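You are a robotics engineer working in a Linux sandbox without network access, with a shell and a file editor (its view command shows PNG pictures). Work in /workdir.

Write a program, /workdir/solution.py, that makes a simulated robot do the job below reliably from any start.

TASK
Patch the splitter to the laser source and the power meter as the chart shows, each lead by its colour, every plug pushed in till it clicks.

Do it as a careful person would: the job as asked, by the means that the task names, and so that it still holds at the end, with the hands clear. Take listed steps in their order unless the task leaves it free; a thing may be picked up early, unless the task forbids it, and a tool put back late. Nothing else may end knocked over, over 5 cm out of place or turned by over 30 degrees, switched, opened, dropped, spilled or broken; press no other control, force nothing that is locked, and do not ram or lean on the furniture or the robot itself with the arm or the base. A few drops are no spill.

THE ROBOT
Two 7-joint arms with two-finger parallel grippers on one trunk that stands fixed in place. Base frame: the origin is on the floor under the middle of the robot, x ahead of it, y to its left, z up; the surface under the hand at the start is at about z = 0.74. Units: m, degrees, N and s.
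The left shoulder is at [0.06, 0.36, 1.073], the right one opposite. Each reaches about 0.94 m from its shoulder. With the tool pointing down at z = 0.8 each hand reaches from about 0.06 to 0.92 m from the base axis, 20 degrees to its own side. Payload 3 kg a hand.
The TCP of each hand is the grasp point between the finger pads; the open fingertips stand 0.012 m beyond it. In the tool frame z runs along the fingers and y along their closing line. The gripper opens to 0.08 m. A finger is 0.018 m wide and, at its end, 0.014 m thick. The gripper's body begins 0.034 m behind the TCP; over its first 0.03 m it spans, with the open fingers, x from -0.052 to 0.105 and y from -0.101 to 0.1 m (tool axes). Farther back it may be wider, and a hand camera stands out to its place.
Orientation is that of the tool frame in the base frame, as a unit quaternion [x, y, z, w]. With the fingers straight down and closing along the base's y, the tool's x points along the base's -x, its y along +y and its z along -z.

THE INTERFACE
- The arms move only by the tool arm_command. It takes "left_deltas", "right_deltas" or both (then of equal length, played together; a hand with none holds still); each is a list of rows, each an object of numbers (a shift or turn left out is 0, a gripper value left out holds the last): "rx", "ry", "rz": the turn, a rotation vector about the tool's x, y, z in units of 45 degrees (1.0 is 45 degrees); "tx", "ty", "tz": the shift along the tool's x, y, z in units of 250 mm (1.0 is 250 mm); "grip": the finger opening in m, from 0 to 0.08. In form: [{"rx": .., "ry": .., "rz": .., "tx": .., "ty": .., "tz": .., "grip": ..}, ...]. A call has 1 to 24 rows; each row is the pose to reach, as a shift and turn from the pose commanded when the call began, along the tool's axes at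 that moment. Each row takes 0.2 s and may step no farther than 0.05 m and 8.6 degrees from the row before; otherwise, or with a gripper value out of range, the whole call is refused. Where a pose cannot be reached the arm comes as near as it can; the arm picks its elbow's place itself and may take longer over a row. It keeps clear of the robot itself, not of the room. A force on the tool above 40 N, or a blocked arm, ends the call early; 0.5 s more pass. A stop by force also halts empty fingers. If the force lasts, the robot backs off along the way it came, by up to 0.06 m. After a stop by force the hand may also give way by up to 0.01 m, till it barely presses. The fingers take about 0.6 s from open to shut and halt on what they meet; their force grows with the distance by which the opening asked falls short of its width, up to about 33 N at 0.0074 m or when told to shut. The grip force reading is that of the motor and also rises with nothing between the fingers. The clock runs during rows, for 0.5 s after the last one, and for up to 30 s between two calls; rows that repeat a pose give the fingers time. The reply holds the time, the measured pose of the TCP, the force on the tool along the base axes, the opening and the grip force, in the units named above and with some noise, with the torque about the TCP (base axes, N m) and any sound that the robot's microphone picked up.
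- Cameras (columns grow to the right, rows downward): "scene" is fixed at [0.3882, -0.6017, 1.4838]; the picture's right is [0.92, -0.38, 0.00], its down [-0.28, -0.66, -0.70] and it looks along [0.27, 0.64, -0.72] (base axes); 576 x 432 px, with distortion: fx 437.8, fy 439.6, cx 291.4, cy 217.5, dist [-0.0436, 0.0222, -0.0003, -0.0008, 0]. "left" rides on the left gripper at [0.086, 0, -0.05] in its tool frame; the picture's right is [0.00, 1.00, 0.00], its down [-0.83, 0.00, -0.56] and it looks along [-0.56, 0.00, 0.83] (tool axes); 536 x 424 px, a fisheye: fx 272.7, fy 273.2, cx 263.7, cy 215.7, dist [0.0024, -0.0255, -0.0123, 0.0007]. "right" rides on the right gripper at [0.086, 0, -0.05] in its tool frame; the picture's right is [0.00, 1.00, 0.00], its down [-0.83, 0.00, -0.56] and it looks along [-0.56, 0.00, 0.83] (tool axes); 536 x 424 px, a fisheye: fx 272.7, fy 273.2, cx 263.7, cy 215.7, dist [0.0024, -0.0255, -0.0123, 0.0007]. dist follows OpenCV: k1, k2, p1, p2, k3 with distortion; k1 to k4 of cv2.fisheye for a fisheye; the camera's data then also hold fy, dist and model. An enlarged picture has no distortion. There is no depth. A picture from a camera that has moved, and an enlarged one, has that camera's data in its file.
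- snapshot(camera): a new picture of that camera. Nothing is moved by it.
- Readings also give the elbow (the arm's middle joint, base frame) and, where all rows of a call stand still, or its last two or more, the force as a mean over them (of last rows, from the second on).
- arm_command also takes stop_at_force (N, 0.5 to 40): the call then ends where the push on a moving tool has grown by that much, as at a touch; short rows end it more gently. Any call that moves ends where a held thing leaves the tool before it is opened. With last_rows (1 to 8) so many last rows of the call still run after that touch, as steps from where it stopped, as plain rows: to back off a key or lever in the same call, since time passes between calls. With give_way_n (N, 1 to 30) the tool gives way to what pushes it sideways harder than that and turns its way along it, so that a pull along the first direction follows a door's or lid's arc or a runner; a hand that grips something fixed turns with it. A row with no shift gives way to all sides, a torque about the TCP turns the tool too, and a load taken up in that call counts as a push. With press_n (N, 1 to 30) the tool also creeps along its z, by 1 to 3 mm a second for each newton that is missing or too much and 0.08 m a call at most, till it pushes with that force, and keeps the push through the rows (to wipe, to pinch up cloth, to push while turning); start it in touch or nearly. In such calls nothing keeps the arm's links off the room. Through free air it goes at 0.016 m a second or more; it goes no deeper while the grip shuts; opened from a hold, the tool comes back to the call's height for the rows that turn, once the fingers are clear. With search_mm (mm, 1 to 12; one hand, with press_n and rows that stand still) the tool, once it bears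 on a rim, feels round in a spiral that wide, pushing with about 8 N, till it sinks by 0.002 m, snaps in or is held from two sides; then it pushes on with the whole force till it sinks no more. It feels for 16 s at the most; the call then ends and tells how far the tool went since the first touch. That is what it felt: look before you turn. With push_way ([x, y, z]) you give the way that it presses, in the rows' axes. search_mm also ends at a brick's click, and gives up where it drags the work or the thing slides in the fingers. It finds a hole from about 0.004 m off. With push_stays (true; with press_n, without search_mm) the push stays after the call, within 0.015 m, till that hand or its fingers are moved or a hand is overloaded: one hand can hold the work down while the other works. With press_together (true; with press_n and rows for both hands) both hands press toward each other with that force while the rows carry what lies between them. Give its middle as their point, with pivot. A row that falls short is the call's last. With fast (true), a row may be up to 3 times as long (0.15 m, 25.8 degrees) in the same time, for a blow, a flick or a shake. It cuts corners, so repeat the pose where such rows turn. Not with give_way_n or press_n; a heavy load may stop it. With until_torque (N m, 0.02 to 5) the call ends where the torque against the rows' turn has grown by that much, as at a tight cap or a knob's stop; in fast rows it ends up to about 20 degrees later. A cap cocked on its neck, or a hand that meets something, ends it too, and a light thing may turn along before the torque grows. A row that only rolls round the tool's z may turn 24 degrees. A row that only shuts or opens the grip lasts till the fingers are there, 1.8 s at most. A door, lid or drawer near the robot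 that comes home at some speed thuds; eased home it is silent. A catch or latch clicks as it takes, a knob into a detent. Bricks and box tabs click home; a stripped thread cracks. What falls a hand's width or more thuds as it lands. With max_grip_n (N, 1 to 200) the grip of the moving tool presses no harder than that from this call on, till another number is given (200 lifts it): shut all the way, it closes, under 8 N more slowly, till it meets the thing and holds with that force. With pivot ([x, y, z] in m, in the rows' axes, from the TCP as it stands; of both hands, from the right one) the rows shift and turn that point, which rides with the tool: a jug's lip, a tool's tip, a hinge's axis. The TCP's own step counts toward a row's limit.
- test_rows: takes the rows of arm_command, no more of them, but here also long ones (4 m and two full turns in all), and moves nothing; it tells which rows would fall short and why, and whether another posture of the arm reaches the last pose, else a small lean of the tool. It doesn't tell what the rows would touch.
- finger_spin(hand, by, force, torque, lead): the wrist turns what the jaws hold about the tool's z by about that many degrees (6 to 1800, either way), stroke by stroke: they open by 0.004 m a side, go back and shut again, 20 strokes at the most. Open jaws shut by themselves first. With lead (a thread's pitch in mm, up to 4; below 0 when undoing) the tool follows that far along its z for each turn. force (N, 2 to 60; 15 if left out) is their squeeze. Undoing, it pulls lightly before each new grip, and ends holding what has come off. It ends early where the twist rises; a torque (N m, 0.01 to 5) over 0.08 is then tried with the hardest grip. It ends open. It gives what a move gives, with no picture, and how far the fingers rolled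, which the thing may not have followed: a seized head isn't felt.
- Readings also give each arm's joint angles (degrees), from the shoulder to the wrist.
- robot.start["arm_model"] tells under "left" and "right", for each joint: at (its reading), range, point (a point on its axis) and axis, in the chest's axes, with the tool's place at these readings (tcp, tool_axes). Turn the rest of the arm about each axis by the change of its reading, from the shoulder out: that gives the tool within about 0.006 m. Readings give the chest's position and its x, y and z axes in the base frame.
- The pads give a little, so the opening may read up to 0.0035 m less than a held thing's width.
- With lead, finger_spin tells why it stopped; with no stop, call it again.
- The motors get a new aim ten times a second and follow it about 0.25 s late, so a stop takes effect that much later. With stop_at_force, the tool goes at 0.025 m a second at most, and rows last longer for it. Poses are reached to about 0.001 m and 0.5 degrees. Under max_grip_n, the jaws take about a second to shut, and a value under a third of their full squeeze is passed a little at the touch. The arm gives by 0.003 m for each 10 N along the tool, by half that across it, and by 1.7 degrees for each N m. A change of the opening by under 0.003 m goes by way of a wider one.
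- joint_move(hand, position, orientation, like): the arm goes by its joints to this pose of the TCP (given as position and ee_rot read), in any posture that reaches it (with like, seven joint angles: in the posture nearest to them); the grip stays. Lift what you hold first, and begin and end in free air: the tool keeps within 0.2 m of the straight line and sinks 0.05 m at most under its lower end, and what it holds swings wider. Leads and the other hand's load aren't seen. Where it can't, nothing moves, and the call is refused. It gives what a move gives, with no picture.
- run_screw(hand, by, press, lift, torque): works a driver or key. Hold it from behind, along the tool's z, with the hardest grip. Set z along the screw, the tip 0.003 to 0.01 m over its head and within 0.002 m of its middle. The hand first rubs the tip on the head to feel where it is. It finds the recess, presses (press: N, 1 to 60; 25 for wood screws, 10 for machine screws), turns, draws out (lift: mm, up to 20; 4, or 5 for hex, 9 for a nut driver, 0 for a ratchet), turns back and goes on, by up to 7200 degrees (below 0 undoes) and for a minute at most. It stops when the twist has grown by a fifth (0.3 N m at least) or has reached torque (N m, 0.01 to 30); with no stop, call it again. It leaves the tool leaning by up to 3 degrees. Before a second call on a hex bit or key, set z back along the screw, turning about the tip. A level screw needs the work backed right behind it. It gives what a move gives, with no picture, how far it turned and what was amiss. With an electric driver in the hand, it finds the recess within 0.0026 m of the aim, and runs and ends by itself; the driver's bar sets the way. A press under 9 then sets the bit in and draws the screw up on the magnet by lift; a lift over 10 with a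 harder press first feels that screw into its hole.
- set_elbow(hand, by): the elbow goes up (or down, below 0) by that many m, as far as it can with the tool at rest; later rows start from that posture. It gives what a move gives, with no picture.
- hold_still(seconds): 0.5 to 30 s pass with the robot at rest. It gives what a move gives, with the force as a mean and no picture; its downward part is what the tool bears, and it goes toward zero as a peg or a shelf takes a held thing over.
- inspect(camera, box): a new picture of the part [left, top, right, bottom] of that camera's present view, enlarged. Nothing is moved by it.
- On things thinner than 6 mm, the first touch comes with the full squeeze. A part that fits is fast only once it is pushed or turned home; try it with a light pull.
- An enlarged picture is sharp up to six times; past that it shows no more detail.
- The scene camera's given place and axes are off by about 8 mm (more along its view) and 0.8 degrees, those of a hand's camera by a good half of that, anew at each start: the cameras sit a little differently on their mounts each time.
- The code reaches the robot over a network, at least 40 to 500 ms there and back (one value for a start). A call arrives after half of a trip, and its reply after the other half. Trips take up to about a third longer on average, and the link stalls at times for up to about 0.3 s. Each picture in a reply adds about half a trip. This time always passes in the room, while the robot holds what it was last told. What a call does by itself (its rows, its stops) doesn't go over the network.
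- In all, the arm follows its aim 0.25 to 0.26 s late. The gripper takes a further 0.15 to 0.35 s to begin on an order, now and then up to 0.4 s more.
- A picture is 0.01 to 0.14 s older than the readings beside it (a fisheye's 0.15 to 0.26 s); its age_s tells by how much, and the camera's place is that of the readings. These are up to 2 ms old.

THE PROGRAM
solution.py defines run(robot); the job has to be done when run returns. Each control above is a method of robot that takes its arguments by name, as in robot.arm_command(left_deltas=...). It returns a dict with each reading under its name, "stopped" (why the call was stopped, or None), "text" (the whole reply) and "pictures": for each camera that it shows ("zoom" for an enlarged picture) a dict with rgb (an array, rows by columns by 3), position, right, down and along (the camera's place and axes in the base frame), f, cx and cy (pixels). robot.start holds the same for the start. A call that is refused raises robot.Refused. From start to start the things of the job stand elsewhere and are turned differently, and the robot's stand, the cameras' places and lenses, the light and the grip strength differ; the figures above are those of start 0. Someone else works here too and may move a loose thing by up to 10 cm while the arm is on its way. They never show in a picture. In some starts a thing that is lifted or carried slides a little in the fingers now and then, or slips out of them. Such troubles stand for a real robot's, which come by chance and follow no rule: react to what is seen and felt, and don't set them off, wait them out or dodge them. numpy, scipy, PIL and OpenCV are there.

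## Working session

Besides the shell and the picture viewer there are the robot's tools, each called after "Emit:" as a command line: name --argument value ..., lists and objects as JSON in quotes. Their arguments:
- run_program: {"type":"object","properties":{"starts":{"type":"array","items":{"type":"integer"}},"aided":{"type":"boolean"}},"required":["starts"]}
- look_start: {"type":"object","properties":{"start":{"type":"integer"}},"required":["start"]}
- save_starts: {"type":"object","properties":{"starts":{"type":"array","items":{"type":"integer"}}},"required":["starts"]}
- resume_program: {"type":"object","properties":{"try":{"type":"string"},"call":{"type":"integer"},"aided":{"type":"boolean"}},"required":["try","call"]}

Start 0 reads:
time_s: 0.0
left_position: [0.6127, 0.2501, 1.0608]
left_ee_rot: [0.0, 1.0, 0.0, 0.0]
left_contact_force: [0.3, 0.1, -0.1]
left_torque: [0.01, 0.02, 0.0]
left_finger_gap: 0.08
left_grip_force: 0.0
left_joint angles: [6.5, 3.3, 4.8, 116.0, -0.3, 60.7, 11.5]
left_elbow: [0.1585, 0.3443, 1.3825]
right_position: [0.6386, -0.1694, 1.0874]
right_ee_rot: [0.0, 1.0, 0.0, 0.0]
right_contact_force: [-0.4, 0.2, 0.0]
right_torque: [-0.02, -0.02, 0.01]
right_finger_gap: 0.0798
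right_grip_force: 0.0
right_joint angles: [12.8, 9.9, 5.8, 103.4, -1.1, 66.7, 18.9]
right_elbow: [0.1905, -0.3248, 1.3713]
chest position: [0.0, -0.0001, 1.0731]
chest axes: [[1.0, 0.0004, 0.0], [-0.0004, 1.0, 0.0], [0.0, 0.0, 1.0]]
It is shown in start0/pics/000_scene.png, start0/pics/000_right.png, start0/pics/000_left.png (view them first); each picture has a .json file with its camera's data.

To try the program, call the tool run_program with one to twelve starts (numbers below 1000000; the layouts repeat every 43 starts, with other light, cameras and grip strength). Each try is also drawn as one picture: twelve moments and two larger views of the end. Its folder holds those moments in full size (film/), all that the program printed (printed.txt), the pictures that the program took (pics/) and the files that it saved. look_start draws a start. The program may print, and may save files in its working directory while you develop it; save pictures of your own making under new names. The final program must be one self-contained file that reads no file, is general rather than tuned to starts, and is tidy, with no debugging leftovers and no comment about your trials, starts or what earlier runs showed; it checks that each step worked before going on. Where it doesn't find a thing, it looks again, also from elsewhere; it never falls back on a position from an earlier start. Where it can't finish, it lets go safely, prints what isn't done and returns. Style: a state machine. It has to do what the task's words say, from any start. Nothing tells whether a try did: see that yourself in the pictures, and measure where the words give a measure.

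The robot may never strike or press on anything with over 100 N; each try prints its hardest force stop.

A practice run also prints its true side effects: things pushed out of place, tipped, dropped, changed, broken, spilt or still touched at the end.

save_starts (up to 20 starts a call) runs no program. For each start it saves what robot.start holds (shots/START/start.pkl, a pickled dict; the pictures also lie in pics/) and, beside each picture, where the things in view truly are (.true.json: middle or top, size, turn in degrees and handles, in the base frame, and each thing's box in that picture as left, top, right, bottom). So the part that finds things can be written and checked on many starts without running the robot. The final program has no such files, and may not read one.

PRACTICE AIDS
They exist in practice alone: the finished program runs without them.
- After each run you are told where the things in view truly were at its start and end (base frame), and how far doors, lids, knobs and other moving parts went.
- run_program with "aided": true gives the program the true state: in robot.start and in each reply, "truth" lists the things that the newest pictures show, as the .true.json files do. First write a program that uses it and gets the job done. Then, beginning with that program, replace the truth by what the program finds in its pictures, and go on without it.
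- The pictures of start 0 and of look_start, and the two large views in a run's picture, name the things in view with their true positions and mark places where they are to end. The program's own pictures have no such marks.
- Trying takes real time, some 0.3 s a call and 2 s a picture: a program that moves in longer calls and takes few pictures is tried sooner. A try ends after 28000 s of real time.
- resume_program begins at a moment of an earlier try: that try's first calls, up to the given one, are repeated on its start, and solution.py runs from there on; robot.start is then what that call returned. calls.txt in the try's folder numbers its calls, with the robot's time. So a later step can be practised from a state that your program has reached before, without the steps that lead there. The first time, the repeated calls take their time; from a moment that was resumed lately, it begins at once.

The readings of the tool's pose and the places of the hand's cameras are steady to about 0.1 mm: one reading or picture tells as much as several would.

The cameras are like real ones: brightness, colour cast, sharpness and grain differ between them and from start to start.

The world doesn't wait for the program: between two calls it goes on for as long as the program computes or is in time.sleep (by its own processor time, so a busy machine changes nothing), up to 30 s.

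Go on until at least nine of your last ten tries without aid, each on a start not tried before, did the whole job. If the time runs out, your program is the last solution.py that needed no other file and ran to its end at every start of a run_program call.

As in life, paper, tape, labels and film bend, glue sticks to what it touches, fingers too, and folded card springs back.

```bash
cd /workdir; ls -laR . | head -50; cat start0/pics/*.json; nproc; free -g; python3 -c "import cv2, scipy, numpy; print(cv2.__version__, scipy.__version__, numpy.__version__)"; pip list 2>/dev/null
```

```text
.:
total 16
drwxr-xr-x  4 agent agent 4096 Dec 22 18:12 .
drwxr-xr-x 22 root  root  4096 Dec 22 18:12 ..
drwxr-xr-x  2 agent agent 4096 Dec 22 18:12 pics
drwxr-xr-x  3 agent agent 4096 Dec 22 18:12 start0

./pics:
total 8
drwxr-xr-x 2 agent agent 4096 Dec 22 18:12 .
drwxr-xr-x 4 agent agent 4096 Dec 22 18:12 ..

./start0:
total 12
drwxr-xr-x 3 agent agent 4096 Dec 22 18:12 .
drwxr-xr-x 4 agent agent 4096 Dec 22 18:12 ..
drwxr-xr-x 2 agent agent 4096 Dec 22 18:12 pics

./start0/pics:
total 952
drwxr-xr-x 2 agent agent   4096 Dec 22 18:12 .
drwxr-xr-x 3 agent agent   4096 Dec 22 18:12 ..
-rw-r--r-- 1 agent agent    272 Jan  1  1970 000_left.json
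-rw-r--r-- 1 agent agent 298120 Jan  1  1970 000_left.png
-rw-r--r-- 1 agent agent    273 Jan  1  1970 000_right.json
-rw-r--r-- 1 agent agent 310447 Jan  1  1970 000_right.png
-rw-r--r-- 1 agent agent    279 Jan  1  1970 000_scene.json
-rw-r--r-- 1 agent agent 341607 Jan  1  1970 000_scene.png
{"position": [0.5265, 0.2492, 1.1124], "right": [0.0004, 1.0, 0.0017], "down": [0.8261, -0.0013, 0.5636], "along": [0.5636, 0.0012, -0.8261], "f": 272.7, "cx": 263.7, "cy": 215.7, "fy": 273.2, "dist": [0.0024, -0.0255, -0.0123, 0.0007], "model": "fisheye", "age_s": 0.154}{"position": [0.5517, -0.1694, 1.1394], "right": [0.0008, 1.0, 0.0019], "down": [0.8262, -0.0017, 0.5633], "along": [0.5633, 0.0012, -0.8262], "f": 272.7, "cx": 263.7, "cy": 215.7, "fy": 273.2, "dist": [0.0024, -0.0255, -0.0123, 0.0007], "model": "fisheye", "age_s": 0.205}{"position": [0.3882, -0.6017, 1.4838], "right": [0.9231, -0.3845, 0.0], "down": [-0.2758, -0.6622, -0.6967], "along": [0.2679, 0.6431, -0.7173], "f": 437.8, "cx": 291.4, "cy": 217.5, "fy": 439.6, "dist": [-0.0436, 0.0222, -0.0003, -0.0008, 0], "model": "radial", "age_s": 0.048}2
               total        used        free      shared  buff/cache   available
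Mem:               3           0           3           0           0           3
Swap:              0           0           0
4.12.0 1.16.1 2.3.5
```

View /workdir/start0/pics/000_scene.png

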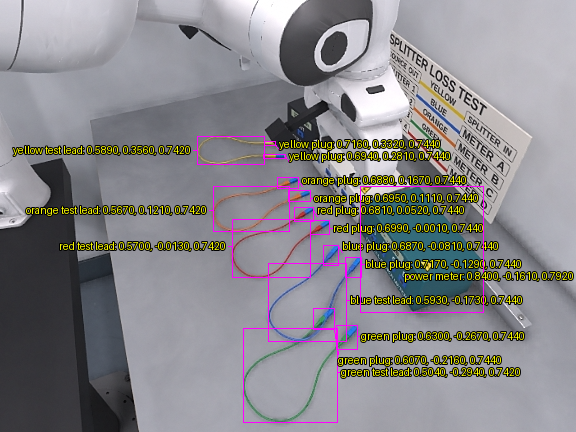

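View /workdir/start0/pics/000_left.png

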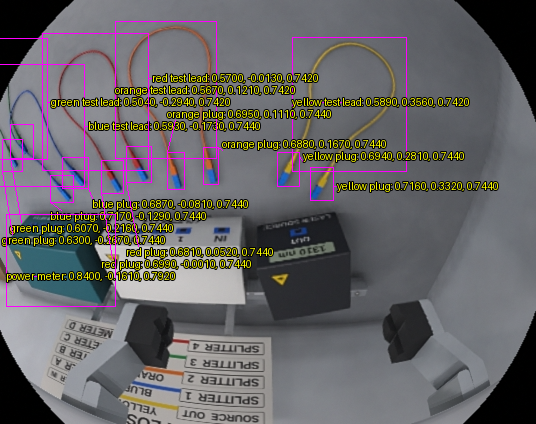

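View /workdir/start0/pics/000_right.png

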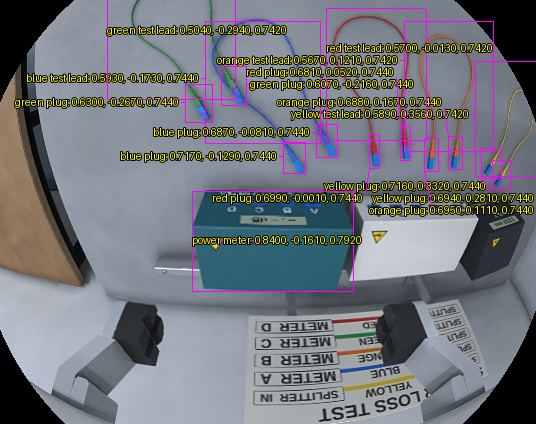

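Emit:
save_starts --starts '[0,1,2,3,4,5,6,7,8,9,10,11,12,13,14,15,16,17,18,19]'

```text
shots/0: start.pkl, pics/000_scene.true.json, pics/000_right.true.json, pics/000_left.true.json
shots/1: start.pkl, pics/000_scene.true.json, pics/000_right.true.json, pics/000_left.true.json
shots/2: start.pkl, pics/000_scene.true.json, pics/000_right.true.json, pics/000_left.true.json
shots/3: start.pkl, pics/000_scene.true.json, pics/000_right.true.json, pics/000_left.true.json
shots/4: start.pkl, pics/000_scene.true.json, pics/000_right.true.json, pics/000_left.true.json
shots/5: start.pkl, pics/000_scene.true.json, pics/000_right.true.json, pics/000_left.true.json
shots/6: start.pkl, pics/000_scene.true.json, pics/000_right.true.json, pics/000_left.true.json
shots/7: start.pkl, pics/000_scene.true.json, pics/000_right.true.json, pics/000_left.true.json
shots/8: start.pkl, pics/000_scene.true.json, pics/000_right.true.json, pics/000_left.true.json
shots/9: start.pkl, pics/000_scene.true.json, pics/000_right.true.json, pics/000_left.true.json
shots/10: start.pkl, pics/000_scene.true.json, pics/000_right.true.json, pics/000_left.true.json
shots/11: start.pkl, pics/000_scene.true.json, pics/000_right.true.json, pics/000_left.true.json
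shots/12: start.pkl, pics/000_scene.true.json, pics/000_right.true.json, pics/000_left.true.json
shots/13: start.pkl, pics/000_scene.true.json, pics/000_right.true.json, pics/000_left.true.json
shots/14: start.pkl, pics/000_scene.true.json, pics/000_right.true.json, pics/000_left.true.json
shots/15: start.pkl, pics/000_scene.true.json, pics/000_right.true.json, pics/000_left.true.json
shots/16: start.pkl, pics/000_scene.true.json, pics/000_right.true.json, pics/000_left.true.json
shots/17: start.pkl, pics/000_scene.true.json, pics/000_right.true.json, pics/000_left.true.json
shots/18: start.pkl, pics/000_scene.true.json, pics/000_right.true.json, pics/000_left.true.json
shots/19: start.pkl, pics/000_scene.true.json, pics/000_right.true.json, pics/000_left.true.json
```

Emit:
look_start --start 1

```text
time_s: 0.0
left_position: [0.6548, 0.1401, 1.1054]
left_ee_rot: [0.0, 1.0, 0.0, 0.0]
left_contact_force: [0.1, -0.2, 0.1]
left_torque: [-0.01, 0.0, 0.0]
left_finger_gap: 0.08
left_grip_force: 0.1
left_joint angles: [16.2, 14.0, 4.7, 95.1, -1.2, 71.0, 21.1]
left_elbow: [0.2063, 0.3111, 1.3616]
right_position: [0.5059, -0.3113, 1.0768]
right_ee_rot: [0.0, 1.0, 0.0, 0.0]
right_contact_force: [-0.1, 0.6, 0.6]
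right_torque: [-0.03, 0.0, -0.02]
right_finger_gap: 0.0797
right_grip_force: 0.1
right_joint angles: [1.4, -17.3, 4.5, 136.5, 1.5, 60.8, 5.0]
right_elbow: [0.0424, -0.3547, 1.3977]
chest position: [0.0, -0.0001, 1.073]
chest axes: [[1.0, 0.0004, 0.0], [-0.0004, 1.0, 0.0], [0.0, 0.0, 1.0]]
pictures: runs/002_start1/pics/000_scene.png, runs/002_start1/pics/000_right.png, runs/002_start1/pics/000_left.png
```

```bash
cd /workdir; ls shots/0 shots/0/pics; for c in scene left right; do cat shots/0/pics/000_$c.true.json; echo; done; python3 -c "
import pickle
d=pickle.load(open('shots/0/start.pkl','rb'))
for k,v in d.items():
    if k=='pictures':
        for c,p in v.items(): print(c,{a:(b if a!='rgb' else b.shape) for a,b in p.items()})
    else: print(k,repr(v))
"
```

```text
shots/0:
pics
start.pkl

shots/0/pics:
000_left.json
000_left.png
000_left.true.json
000_right.json
000_right.png
000_right.true.json
000_scene.json
000_scene.png
000_scene.true.json
{"time_s": 0.0, "things": [{"name": "yellow test lead", "centre": [0.589, 0.356, 0.742], "corners": [[0.512, 0.348, 0.741], [0.671, 0.29, 0.744], [0.693, 0.342, 0.744], [0.55, 0.422, 0.741]], "top_z": 0.744, "box": [197, 136, 264, 164]}, {"name": "yellow plug", "centre": [0.716, 0.332, 0.744], "size": [0.009, 0.007, 0.057], "yaw": -113.0, "tilt": 90, "foot_top_z": [0.74, 0.747], "box": [264, 141, 275, 145]}, {"name": "yellow plug", "centre": [0.694, 0.281, 0.744], "size": [0.009, 0.007, 0.057], "yaw": -113.0, "tilt": 90, "foot_top_z": [0.74, 0.747], "box": [263, 154, 285, 158]}, {"name": "blue test lead", "centre": [0.593, -0.173, 0.744], "corners": [[0.515, -0.168, 0.742], [0.553, -0.242, 0.745], [0.696, -0.142, 0.744], [0.666, -0.094, 0.744]], "top_z": 0.749, "box": [268, 263, 346, 341]}, {"name": "blue plug", "centre":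 [0.687, -0.081, 0.744], "size": [0.009, 0.007, 0.057], "yaw": -58.0, "tilt": 90, "foot_top_z": [0.74, 0.747], "box": [323, 245, 338, 265]}, {"name": "blue plug", "centre": [0.717, -0.129, 0.744], "size": [0.009, 0.007, 0.057], "yaw": -58.0, "tilt": 90, "foot_top_z": [0.74, 0.747], "box": [345, 257, 361, 277]}, {"name": "orange test lead", "centre": [0.567, 0.121, 0.742], "corners": [[0.499, 0.158, 0.741], [0.513, 0.069, 0.741], [0.671, 0.108, 0.744], [0.663, 0.163, 0.744]], "top_z": 0.744, "box": [213, 186, 289, 231]}, {"name": "orange plug", "centre": [0.688, 0.167, 0.744], "size": [0.009, 0.007, 0.057], "yaw": -82.0, "tilt": 90, "foot_top_z": [0.74, 0.747], "box": [277, 177, 298, 188]}, {"name": "orange plug", "centre": [0.695, 0.111, 0.744], "size": [0.009, 0.007, 0.057], "yaw": -82.0, "tilt": 90, "foot_top_z": [0.74, 0.747], "box": [288, 190, 310, 201]}, {"name": "green test lead", "centre": [0.504, -0.294, 0.742], "corners": [[0.429, -0.278, 0.741], [0.467, -0.361, 0.741], [0.608, -0.278, 0.744], [0.585, -0.227, 0.744]], "top_z": 0.744, "box": [243, 328, 337, 422]}, {"name": "green plug", "centre": [0.607, -0.216, 0.744], "size": [0.009, 0.007, 0.057], "yaw": -66.0, "tilt": 90, "foot_top_z": [0.74, 0.747], "box": [313, 308, 334, 329]}, {"name": "green plug", "centre": [0.63, -0.267, 0.744], "size": [0.009, 0.007, 0.057], "yaw": -66.0, "tilt": 90, "foot_top_z": [0.74, 0.747], "box": [336, 325, 357, 349]}, {"name": "red test lead", "centre": [0.57, -0.013, 0.742], "corners": [[0.498, 0.01, 0.741], [0.517, -0.071, 0.741], [0.676, -0.008, 0.744], [0.658, 0.045, 0.744]], "top_z": 0.744, "box": [232, 219, 310, 277]}, {"name": "red plug", "centre": [0.681, 0.052, 0.744], "size": [0.009, 0.007, 0.057], "yaw": -72.0, "tilt": 90, "foot_top_z": [0.74, 0.747], "box": [294, 207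, 313, 221]}, {"name": "red plug", "centre": [0.699, -0.001, 0.744], "size": [0.009, 0.007, 0.057], "yaw": -72.0, "tilt": 90, "foot_top_z": [0.74, 0.747], "box": [310, 220, 329, 234]}, {"name": "power meter", "centre": [0.84, -0.161, 0.792], "size": [0.22, 0.13, 0.104], "yaw": -91.0, "tilt": 0, "foot_top_z": [0.74, 0.844], "box": [360, 186, 483, 312]}]}
{"time_s": 0.0, "things": [{"name": "yellow test lead", "centre": [0.589, 0.356, 0.742], "corners": [[0.512, 0.348, 0.741], [0.671, 0.29, 0.744], [0.693, 0.342, 0.744], [0.55, 0.422, 0.741]], "top_z": 0.744, "box": [292, 37, 406, 171]}, {"name": "yellow plug", "centre": [0.716, 0.332, 0.744], "size": [0.009, 0.007, 0.057], "yaw": -113.0, "tilt": 90, "foot_top_z": [0.74, 0.747], "box": [310, 167, 333, 200]}, {"name": "yellow plug", "centre": [0.694, 0.281, 0.744], "size": [0.009, 0.007, 0.057], "yaw": -113.0, "tilt": 90, "foot_top_z": [0.74, 0.747], "box": [277, 152, 299, 186]}, {"name": "blue test lead", "centre": [0.593, -0.173, 0.744], "corners": [[0.515, -0.168, 0.742], [0.553, -0.242, 0.745], [0.696, -0.142, 0.744], [0.666, -0.094, 0.744]], "top_z": 0.749, "box": [-2, 64, 84, 186]}, {"name": "blue plug", "centre": [0.687, -0.081, 0.744], "size": [0.009, 0.007, 0.057], "yaw": -58.0, "tilt": 90, "foot_top_z": [0.74, 0.747], "box": [62, 157, 88, 188]}, {"name": "blue plug", "centre": [0.717, -0.129, 0.744], "size": [0.009, 0.007, 0.057], "yaw": -58.0, "tilt": 90, "foot_top_z": [0.74, 0.747], "box": [50, 175, 73, 202]}, {"name": "orange test lead", "centre": [0.567, 0.121, 0.742], "corners": [[0.499, 0.158, 0.741], [0.513, 0.069, 0.741], [0.671, 0.108, 0.744], [0.663, 0.163, 0.744]], "top_z": 0.744, "box": [115, 21, 216, 158]}, {"name": "orange plug", "centre": [0.688, 0.167, 0.744], "size": [0.009, 0.007, 0.057], "yaw":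 -82.0, "tilt": 90, "foot_top_z": [0.74, 0.747], "box": [203, 147, 218, 184]}, {"name": "orange plug", "centre": [0.695, 0.111, 0.744], "size": [0.009, 0.007, 0.057], "yaw": -82.0, "tilt": 90, "foot_top_z": [0.74, 0.747], "box": [167, 152, 184, 189]}, {"name": "green test lead", "centre": [0.504, -0.294, 0.742], "corners": [[0.429, -0.278, 0.741], [0.467, -0.361, 0.741], [0.608, -0.278, 0.744], [0.585, -0.227, 0.744]], "top_z": 0.744, "box": [-22, 38, 47, 159]}, {"name": "green plug", "centre": [0.607, -0.216, 0.744], "size": [0.009, 0.007, 0.057], "yaw": -66.0, "tilt": 90, "foot_top_z": [0.74, 0.747], "box": [10, 124, 33, 158]}, {"name": "green plug", "centre": [0.63, -0.267, 0.744], "size": [0.009, 0.007, 0.057], "yaw": -66.0, "tilt": 90, "foot_top_z": [0.74, 0.747], "box": [2, 139, 22, 171]}, {"name": "red test lead", "centre": [0.57, -0.013, 0.742], "corners": [[0.498, 0.01, 0.741], [0.517, -0.071, 0.741], [0.676, -0.008, 0.744], [0.658, 0.045, 0.744]], "top_z": 0.744, "box": [42, 33, 148, 170]}, {"name": "red plug", "centre": [0.681, 0.052, 0.744], "size": [0.009, 0.007, 0.057], "yaw": -72.0, "tilt": 90, "foot_top_z": [0.74, 0.747], "box": [126, 146, 151, 182]}, {"name": "red plug", "centre": [0.699, -0.001, 0.744], "size": [0.009, 0.007, 0.057], "yaw": -72.0, "tilt": 90, "foot_top_z": [0.74, 0.747], "box": [101, 160, 123, 193]}, {"name": "power meter", "centre": [0.84, -0.161, 0.792], "size": [0.22, 0.13, 0.104], "yaw": -91.0, "tilt": 0, "foot_top_z": [0.74, 0.844], "box": [6, 214, 115, 306]}]}
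{"time_s": 0.0, "things": [{"name": "yellow test lead", "centre": [0.589, 0.356, 0.742], "corners": [[0.512, 0.348, 0.741], [0.671, 0.29, 0.744], [0.693, 0.342, 0.744], [0.55, 0.422, 0.741]], "top_z": 0.744, "box": [475, 61, 545, 176]}, {"name": "yellow plug", "centre": [0.716, 0.332, 0.744], "size": [0.009, 0.007, 0.057], "yaw": -113.0, "tilt": 90, "foot_top_z": [0.74, 0.747], "box": [492, 160, 510, 188]}, {"name": "yellow plug", "centre": [0.694, 0.281, 0.744], "size": [0.009, 0.007, 0.057], "yaw": -113.0, "tilt": 90, "foot_top_z": [0.74, 0.747], "box": [481, 148, 501, 178]}, {"name": "blue test lead", "centre": [0.593, -0.173, 0.744], "corners": [[0.515, -0.168, 0.742], [0.553, -0.242, 0.745], [0.696, -0.142, 0.744], [0.666, -0.094, 0.744]], "top_z": 0.749, "box": [205, 21, 320, 143]}, {"name": "blue plug", "centre": [0.687, -0.081, 0.744], "size": [0.009, 0.007, 0.057], "yaw": -58.0, "tilt": 90, "foot_top_z": [0.74, 0.747], "box": [316, 124, 337, 157]}, {"name": "blue plug", "centre": [0.717, -0.129, 0.744], "size": [0.009, 0.007, 0.057], "yaw": -58.0, "tilt": 90, "foot_top_z": [0.74, 0.747], "box": [283, 142, 305, 173]}, {"name": "orange test lead", "centre": [0.567, 0.121, 0.742], "corners": [[0.499, 0.158, 0.741], [0.513, 0.069, 0.741], [0.671, 0.108, 0.744], [0.663, 0.163, 0.744]], "top_z": 0.744, "box": [404, 21, 493, 151]}, {"name": "orange plug", "centre": [0.688, 0.167, 0.744], "size": [0.009, 0.007, 0.057], "yaw": -82.0, "tilt": 90, "foot_top_z": [0.74, 0.747], "box": [448, 136, 462, 169]}, {"name": "orange plug", "centre": [0.695, 0.111, 0.744], "size": [0.009, 0.007, 0.057], "yaw": -82.0, "tilt": 90, "foot_top_z": [0.74, 0.747], "box": [424, 138, 438, 171]}, {"name": "green test lead", "centre": [0.504, -0.294, 0.742], "corners": [[0.429, -0.278, 0.741], [0.467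, -0.361, 0.741], [0.608, -0.278, 0.744], [0.585, -0.227, 0.744]], "top_z": 0.744, "box": [107, -34, 235, 99]}, {"name": "green plug", "centre": [0.607, -0.216, 0.744], "size": [0.009, 0.007, 0.057], "yaw": -66.0, "tilt": 90, "foot_top_z": [0.74, 0.747], "box": [221, 66, 246, 105]}, {"name": "green plug", "centre": [0.63, -0.267, 0.744], "size": [0.009, 0.007, 0.057], "yaw": -66.0, "tilt": 90, "foot_top_z": [0.74, 0.747], "box": [185, 84, 212, 122]}, {"name": "red test lead", "centre": [0.57, -0.013, 0.742], "corners": [[0.498, 0.01, 0.741], [0.517, -0.071, 0.741], [0.676, -0.008, 0.744], [0.658, 0.045, 0.744]], "top_z": 0.744, "box": [326, 8, 426, 140]}, {"name": "red plug", "centre": [0.681, 0.052, 0.744], "size": [0.009, 0.007, 0.057], "yaw": -72.0, "tilt": 90, "foot_top_z": [0.74, 0.747], "box": [400, 126, 410, 160]}, {"name": "red plug", "centre": [0.699, -0.001, 0.744], "size": [0.009, 0.007, 0.057], "yaw": -72.0, "tilt": 90, "foot_top_z": [0.74, 0.747], "box": [369, 134, 379, 168]}, {"name": "power meter", "centre": [0.84, -0.161, 0.792], "size": [0.22, 0.13, 0.104], "yaw": -91.0, "tilt": 0, "foot_top_z": [0.74, 0.844], "box": [192, 191, 353, 291]}]}
stopped None
text 'time_s: 0.0\nleft_position: [0.6127, 0.2501, 1.0608]\nleft_ee_rot: [0.0, 1.0, 0.0, 0.0]\nleft_contact_force: [0.3, 0.1, -0.1]\nleft_torque: [0.01, 0.02, 0.0]\nleft_finger_gap: 0.08\nleft_grip_force: 0.0\nleft_joint angles: [6.5, 3.3, 4.8, 116.0, -0.3, 60.7, 11.5]\nleft_elbow: [0.1585, 0.3443, 1.3825]\nright_position: [0.6386, -0.1694, 1.0874]\nright_ee_rot: [0.0, 1.0, 0.0, 0.0]\nright_contact_force: [-0.4, 0.2, 0.0]\nright_torque: [-0.02, -0.02, 0.01]\nright_finger_gap: 0.0798\nright_grip_force: 0.0\nright_joint angles: [12.8, 9.9, 5.8, 103.4, -1.1, 66.7, 18.9]\nright_elbow: [0.1905, -0.3248, 1.3713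]\nchest position: [0.0, -0.0001, 1.0731]\nchest axes: [[1.0, 0.0004, 0.0], [-0.0004, 1.0, 0.0], [0.0, 0.0, 1.0]]'
time_s 0.0
left_position [0.6127, 0.2501, 1.0608]
left_ee_rot [0.0, 1.0, 0.0, 0.0]
left_contact_force [0.3, 0.1, -0.1]
left_torque [0.01, 0.02, 0.0]
left_finger_gap 0.08
left_grip_force 0.0
left_joint angles [6.5, 3.3, 4.8, 116.0, -0.3, 60.7, 11.5]
left_elbow [0.1585, 0.3443, 1.3825]
right_position [0.6386, -0.1694, 1.0874]
right_ee_rot [0.0, 1.0, 0.0, 0.0]
right_contact_force [-0.4, 0.2, 0.0]
right_torque [-0.02, -0.02, 0.01]
right_finger_gap 0.0798
right_grip_force 0.0
right_joint angles [12.8, 9.9, 5.8, 103.4, -1.1, 66.7, 18.9]
right_elbow [0.1905, -0.3248, 1.3713]
chest position [0.0, -0.0001, 1.0731]
chest axes [[1.0, 0.0004, 0.0], [-0.0004, 1.0, 0.0], [0.0, 0.0, 1.0]]
scene {'position': array([ 0.3882, -0.6017,  1.4838]), 'right': array([ 0.9231, -0.3845,  0.    ]), 'down': array([-0.2758, -0.6622, -0.6967]), 'along': array([ 0.2679,  0.6431, -0.7173]), 'f': 437.8, 'cx': 291.4, 'cy': 217.5, 'fy': 439.6, 'dist': array([-0.0436,  0.0222, -0.0003, -0.0008,  0.    ]), 'model': 'radial', 'age_s': 0.048, 'rgb': (432, 576, 3)}
right {'position': array([ 0.5517, -0.1694,  1.1394]), 'right': array([8.0e-04, 1.0e+00, 1.9e-03]), 'down': array([ 0.8262, -0.0017,  0.5633]), 'along': array([ 0.5633,  0.0012, -0.8262]), 'f': 272.7, 'cx': 263.7, 'cy': 215.7, 'fy': 273.2, 'dist': array([ 0.0024, -0.0255, -0.0123,  0.0007]), 'model': 'fisheye', 'age_s': 0.205, 'rgb': (424, 536, 3)}
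left {'position': array([0.5265, 0.2492, 1.1124]), 'right': array([4.0e-04, 1.0e+00, 1.7e-03]), 'down': array([ 0.8261, -0.0013,  0.5636]), 'along': array([ 0.5636,  0.0012, -0.8261]), 'f': 272.7, 'cx': 263.7, 'cy': 215.7, 'fy': 273.2, 'dist': array([ 0.0024, -0.0255, -0.0123,  0.0007]), 'model': 'fisheye', 'age_s': 0.154, 'rgb': (424, 536, 3)}
arm_model {'left': {'at': [6.52, 3.27, 4.82, 116.05, -0.32, 60.7, 11.52], 'range': [[-164.0, 164.0], [-99.0, 99.0], [-164.0, 164.0], [6.0, 174.0], [-164.0, 164.0], [-33.0, 179.0], [-209.0, 119.0]], 'point': [[0.06, 0.36, 0.0], [0.06, 0.36, 0.0], [0.0779, 0.358, 0.3155], [0.1586, 0.3417, 0.3108], [0.5265, 0.2674, 0.1948], [0.5265, 0.2674, 0.1948], [0.6127, 0.2499, 0.0878]], 'axis': [[0.0, 0.0, -1.0], [0.1136, 0.9935, 0.0], [-0.0566, 0.0065, -0.9984], [0.1966, 0.9805, -0.0048], [-0.8546, 0.1737, 0.4894], [0.1992, 0.98, 0.0], [-0.0001, 0.0, 1.0]], 'slides': [False, False, False, False, False, False, False], 'tcp': [0.6127, 0.2499, -0.0122], 'tool_axes': [[-1.0, -0.0004, -0.0001], [-0.0004, 1.0, 0.0], [0.0001, 0.0, -1.0]]}, 'right': {'at': [12.8, 9.94, 5.82, 103.35, -1.09, 66.75, 18.93], 'range': [[-164.0, 164.0], [-99.0, 99.0], [-164.0, 164.0], [6.0, 174.0], [-164.0, 164.0], [-33.0, 179.0], [-209.0, 119.0]], 'point': [[0.06, -0.36, 0.0], [0.06, -0.36, 0.0], [0.1132, -0.3479, 0.3113], [0.1902, -0.3219, 0.2971], [0.5552, -0.1981, 0.2213], [0.5552, -0.1981, 0.2213], [0.6384, -0.1696, 0.1143]], 'axis': [[0.0, 0.0, 1.0], [-0.2215, 0.9752, 0.0], [0.1684, 0.0383, 0.985], [-0.3177, 0.948, 0.0175], [0.869, 0.2985, -0.3946], [-0.3249, 0.9458, 0.0], [0.0001, 0.0, -1.0]], 'slides': [False, False, False, False, False, False, False], 'tcp': [0.6384, -0.1696, 0.0143], 'tool_axes': [[-1.0, -0.0004, -0.0001], [-0.0004, 1.0, 0.0], [0.0001, 0.0, -1.0]]}}
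```

```bash
cd /workdir; mkdir -p tmp; cat > mont.py <<'E'
import sys, cv2, numpy as np
def mont(files, out, cols, scale=1.0, labels=None):
    ims=[cv2.imread(f) if isinstance(f,str) else f for f in files]
    h=max(i.shape[0] for i in ims); w=max(i.shape[1] for i in ims)
    rows=(len(ims)+cols-1)//cols
    M=np.zeros((rows*h,cols*w,3),np.uint8)
    for k,i in enumerate(ims):
        i=i.copy()
        if labels: cv2.putText(i,str(labels[k]),(5,20),0,0.7,(0,255,255),2)
        M[k//cols*h:k//cols*h+i.shape[0],k%cols*w:k%cols*w+i.shape[1]]=i
    if scale!=1: M=cv2.resize(M,None,fx=scale,fy=scale,interpolation=cv2.INTER_AREA if scale<1 else cv2.INTER_CUBIC)
    cv2.imwrite(out,M)
if __name__=='__main__':
    mont(sys.argv[4:],sys.argv[1],int(sys.argv[2]),float(sys.argv[3]),[f.split('/')[-1][:-4] for f in sys.argv[4:]])
E
python3 -c "
from mont import *
mont([f'shots/{i}/pics/000_scene.png' for i in range(9)],'tmp/a.png',3,1,list(range(9)))
mont([f'shots/{i}/pics/000_scene.png' for i in range(9,18)],'tmp/b.png',3,1,list(range(9,18)))
"
```

```text
(no output)
```

View /workdir/tmp/a.png

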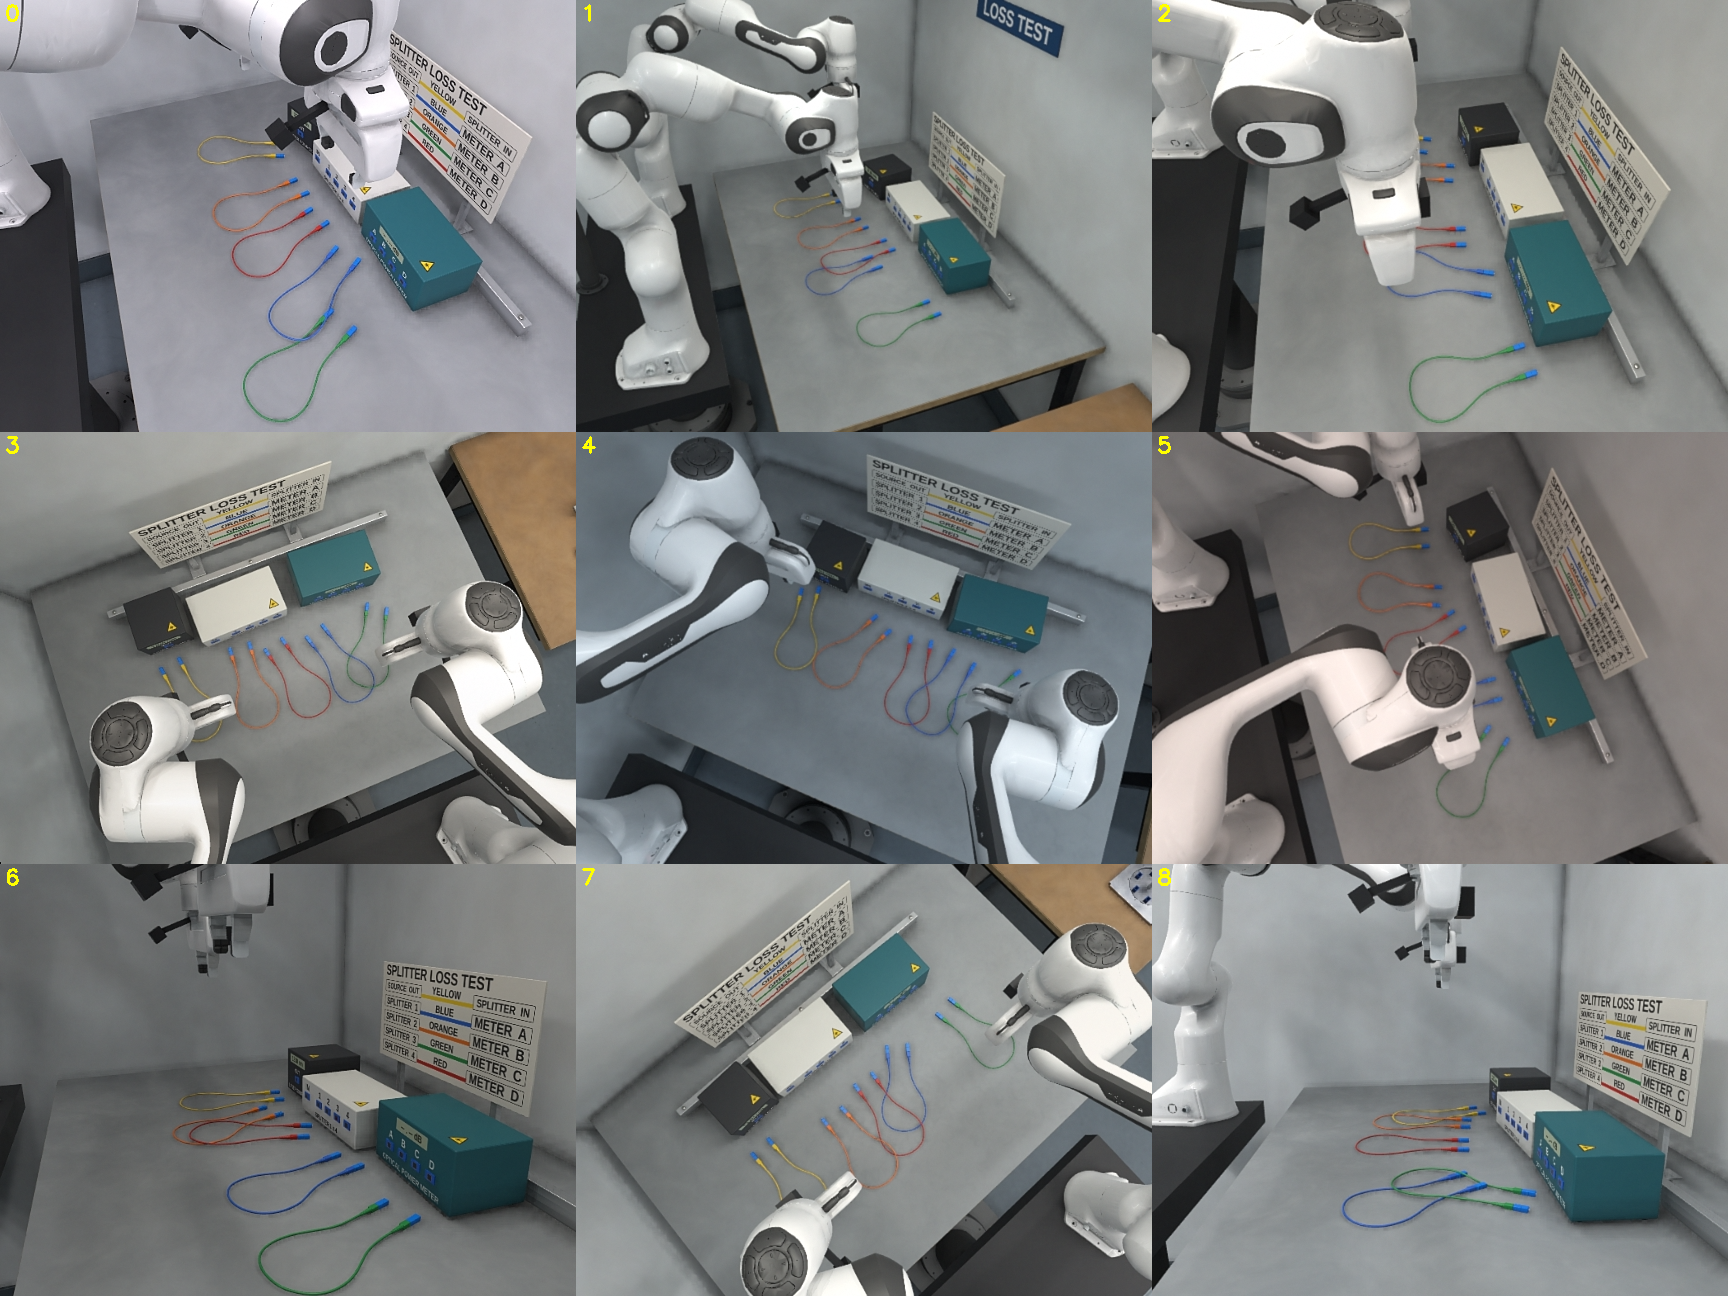

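Emit:
save_starts --starts '[20,21,22,23,24,25,26,27,28,29,30,31,32,33,34,35,36,37,38,39]'

```text
shots/20: start.pkl, pics/000_scene.true.json, pics/000_right.true.json, pics/000_left.true.json
shots/21: start.pkl, pics/000_scene.true.json, pics/000_right.true.json, pics/000_left.true.json
shots/22: start.pkl, pics/000_scene.true.json, pics/000_right.true.json, pics/000_left.true.json
shots/23: start.pkl, pics/000_scene.true.json, pics/000_right.true.json, pics/000_left.true.json
shots/24: start.pkl, pics/000_scene.true.json, pics/000_right.true.json, pics/000_left.true.json
shots/25: start.pkl, pics/000_scene.true.json, pics/000_right.true.json, pics/000_left.true.json
shots/26: start.pkl, pics/000_scene.true.json, pics/000_right.true.json, pics/000_left.true.json
shots/27: start.pkl, pics/000_scene.true.json, pics/000_right.true.json, pics/000_left.true.json
shots/28: start.pkl, pics/000_scene.true.json, pics/000_right.true.json, pics/000_left.true.json
shots/29: start.pkl, pics/000_scene.true.json, pics/000_right.true.json, pics/000_left.true.json
shots/30: start.pkl, pics/000_scene.true.json, pics/000_right.true.json, pics/000_left.true.json
shots/31: start.pkl, pics/000_scene.true.json, pics/000_right.true.json, pics/000_left.true.json
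shots/32: start.pkl, pics/000_scene.true.json, pics/000_right.true.json, pics/000_left.true.json
shots/33: start.pkl, pics/000_scene.true.json, pics/000_right.true.json, pics/000_left.true.json
shots/34: start.pkl, pics/000_scene.true.json, pics/000_right.true.json, pics/000_left.true.json
shots/35: start.pkl, pics/000_scene.true.json, pics/000_right.true.json, pics/000_left.true.json
shots/36: start.pkl, pics/000_scene.true.json, pics/000_right.true.json, pics/000_left.true.json
shots/37: start.pkl, pics/000_scene.true.json, pics/000_right.true.json, pics/000_left.true.json
shots/38: start.pkl, pics/000_scene.true.json, pics/000_right.true.json, pics/000_left.true.json
shots/39: start.pkl, pics/000_scene.true.json, pics/000_right.true.json, pics/000_left.true.json
```

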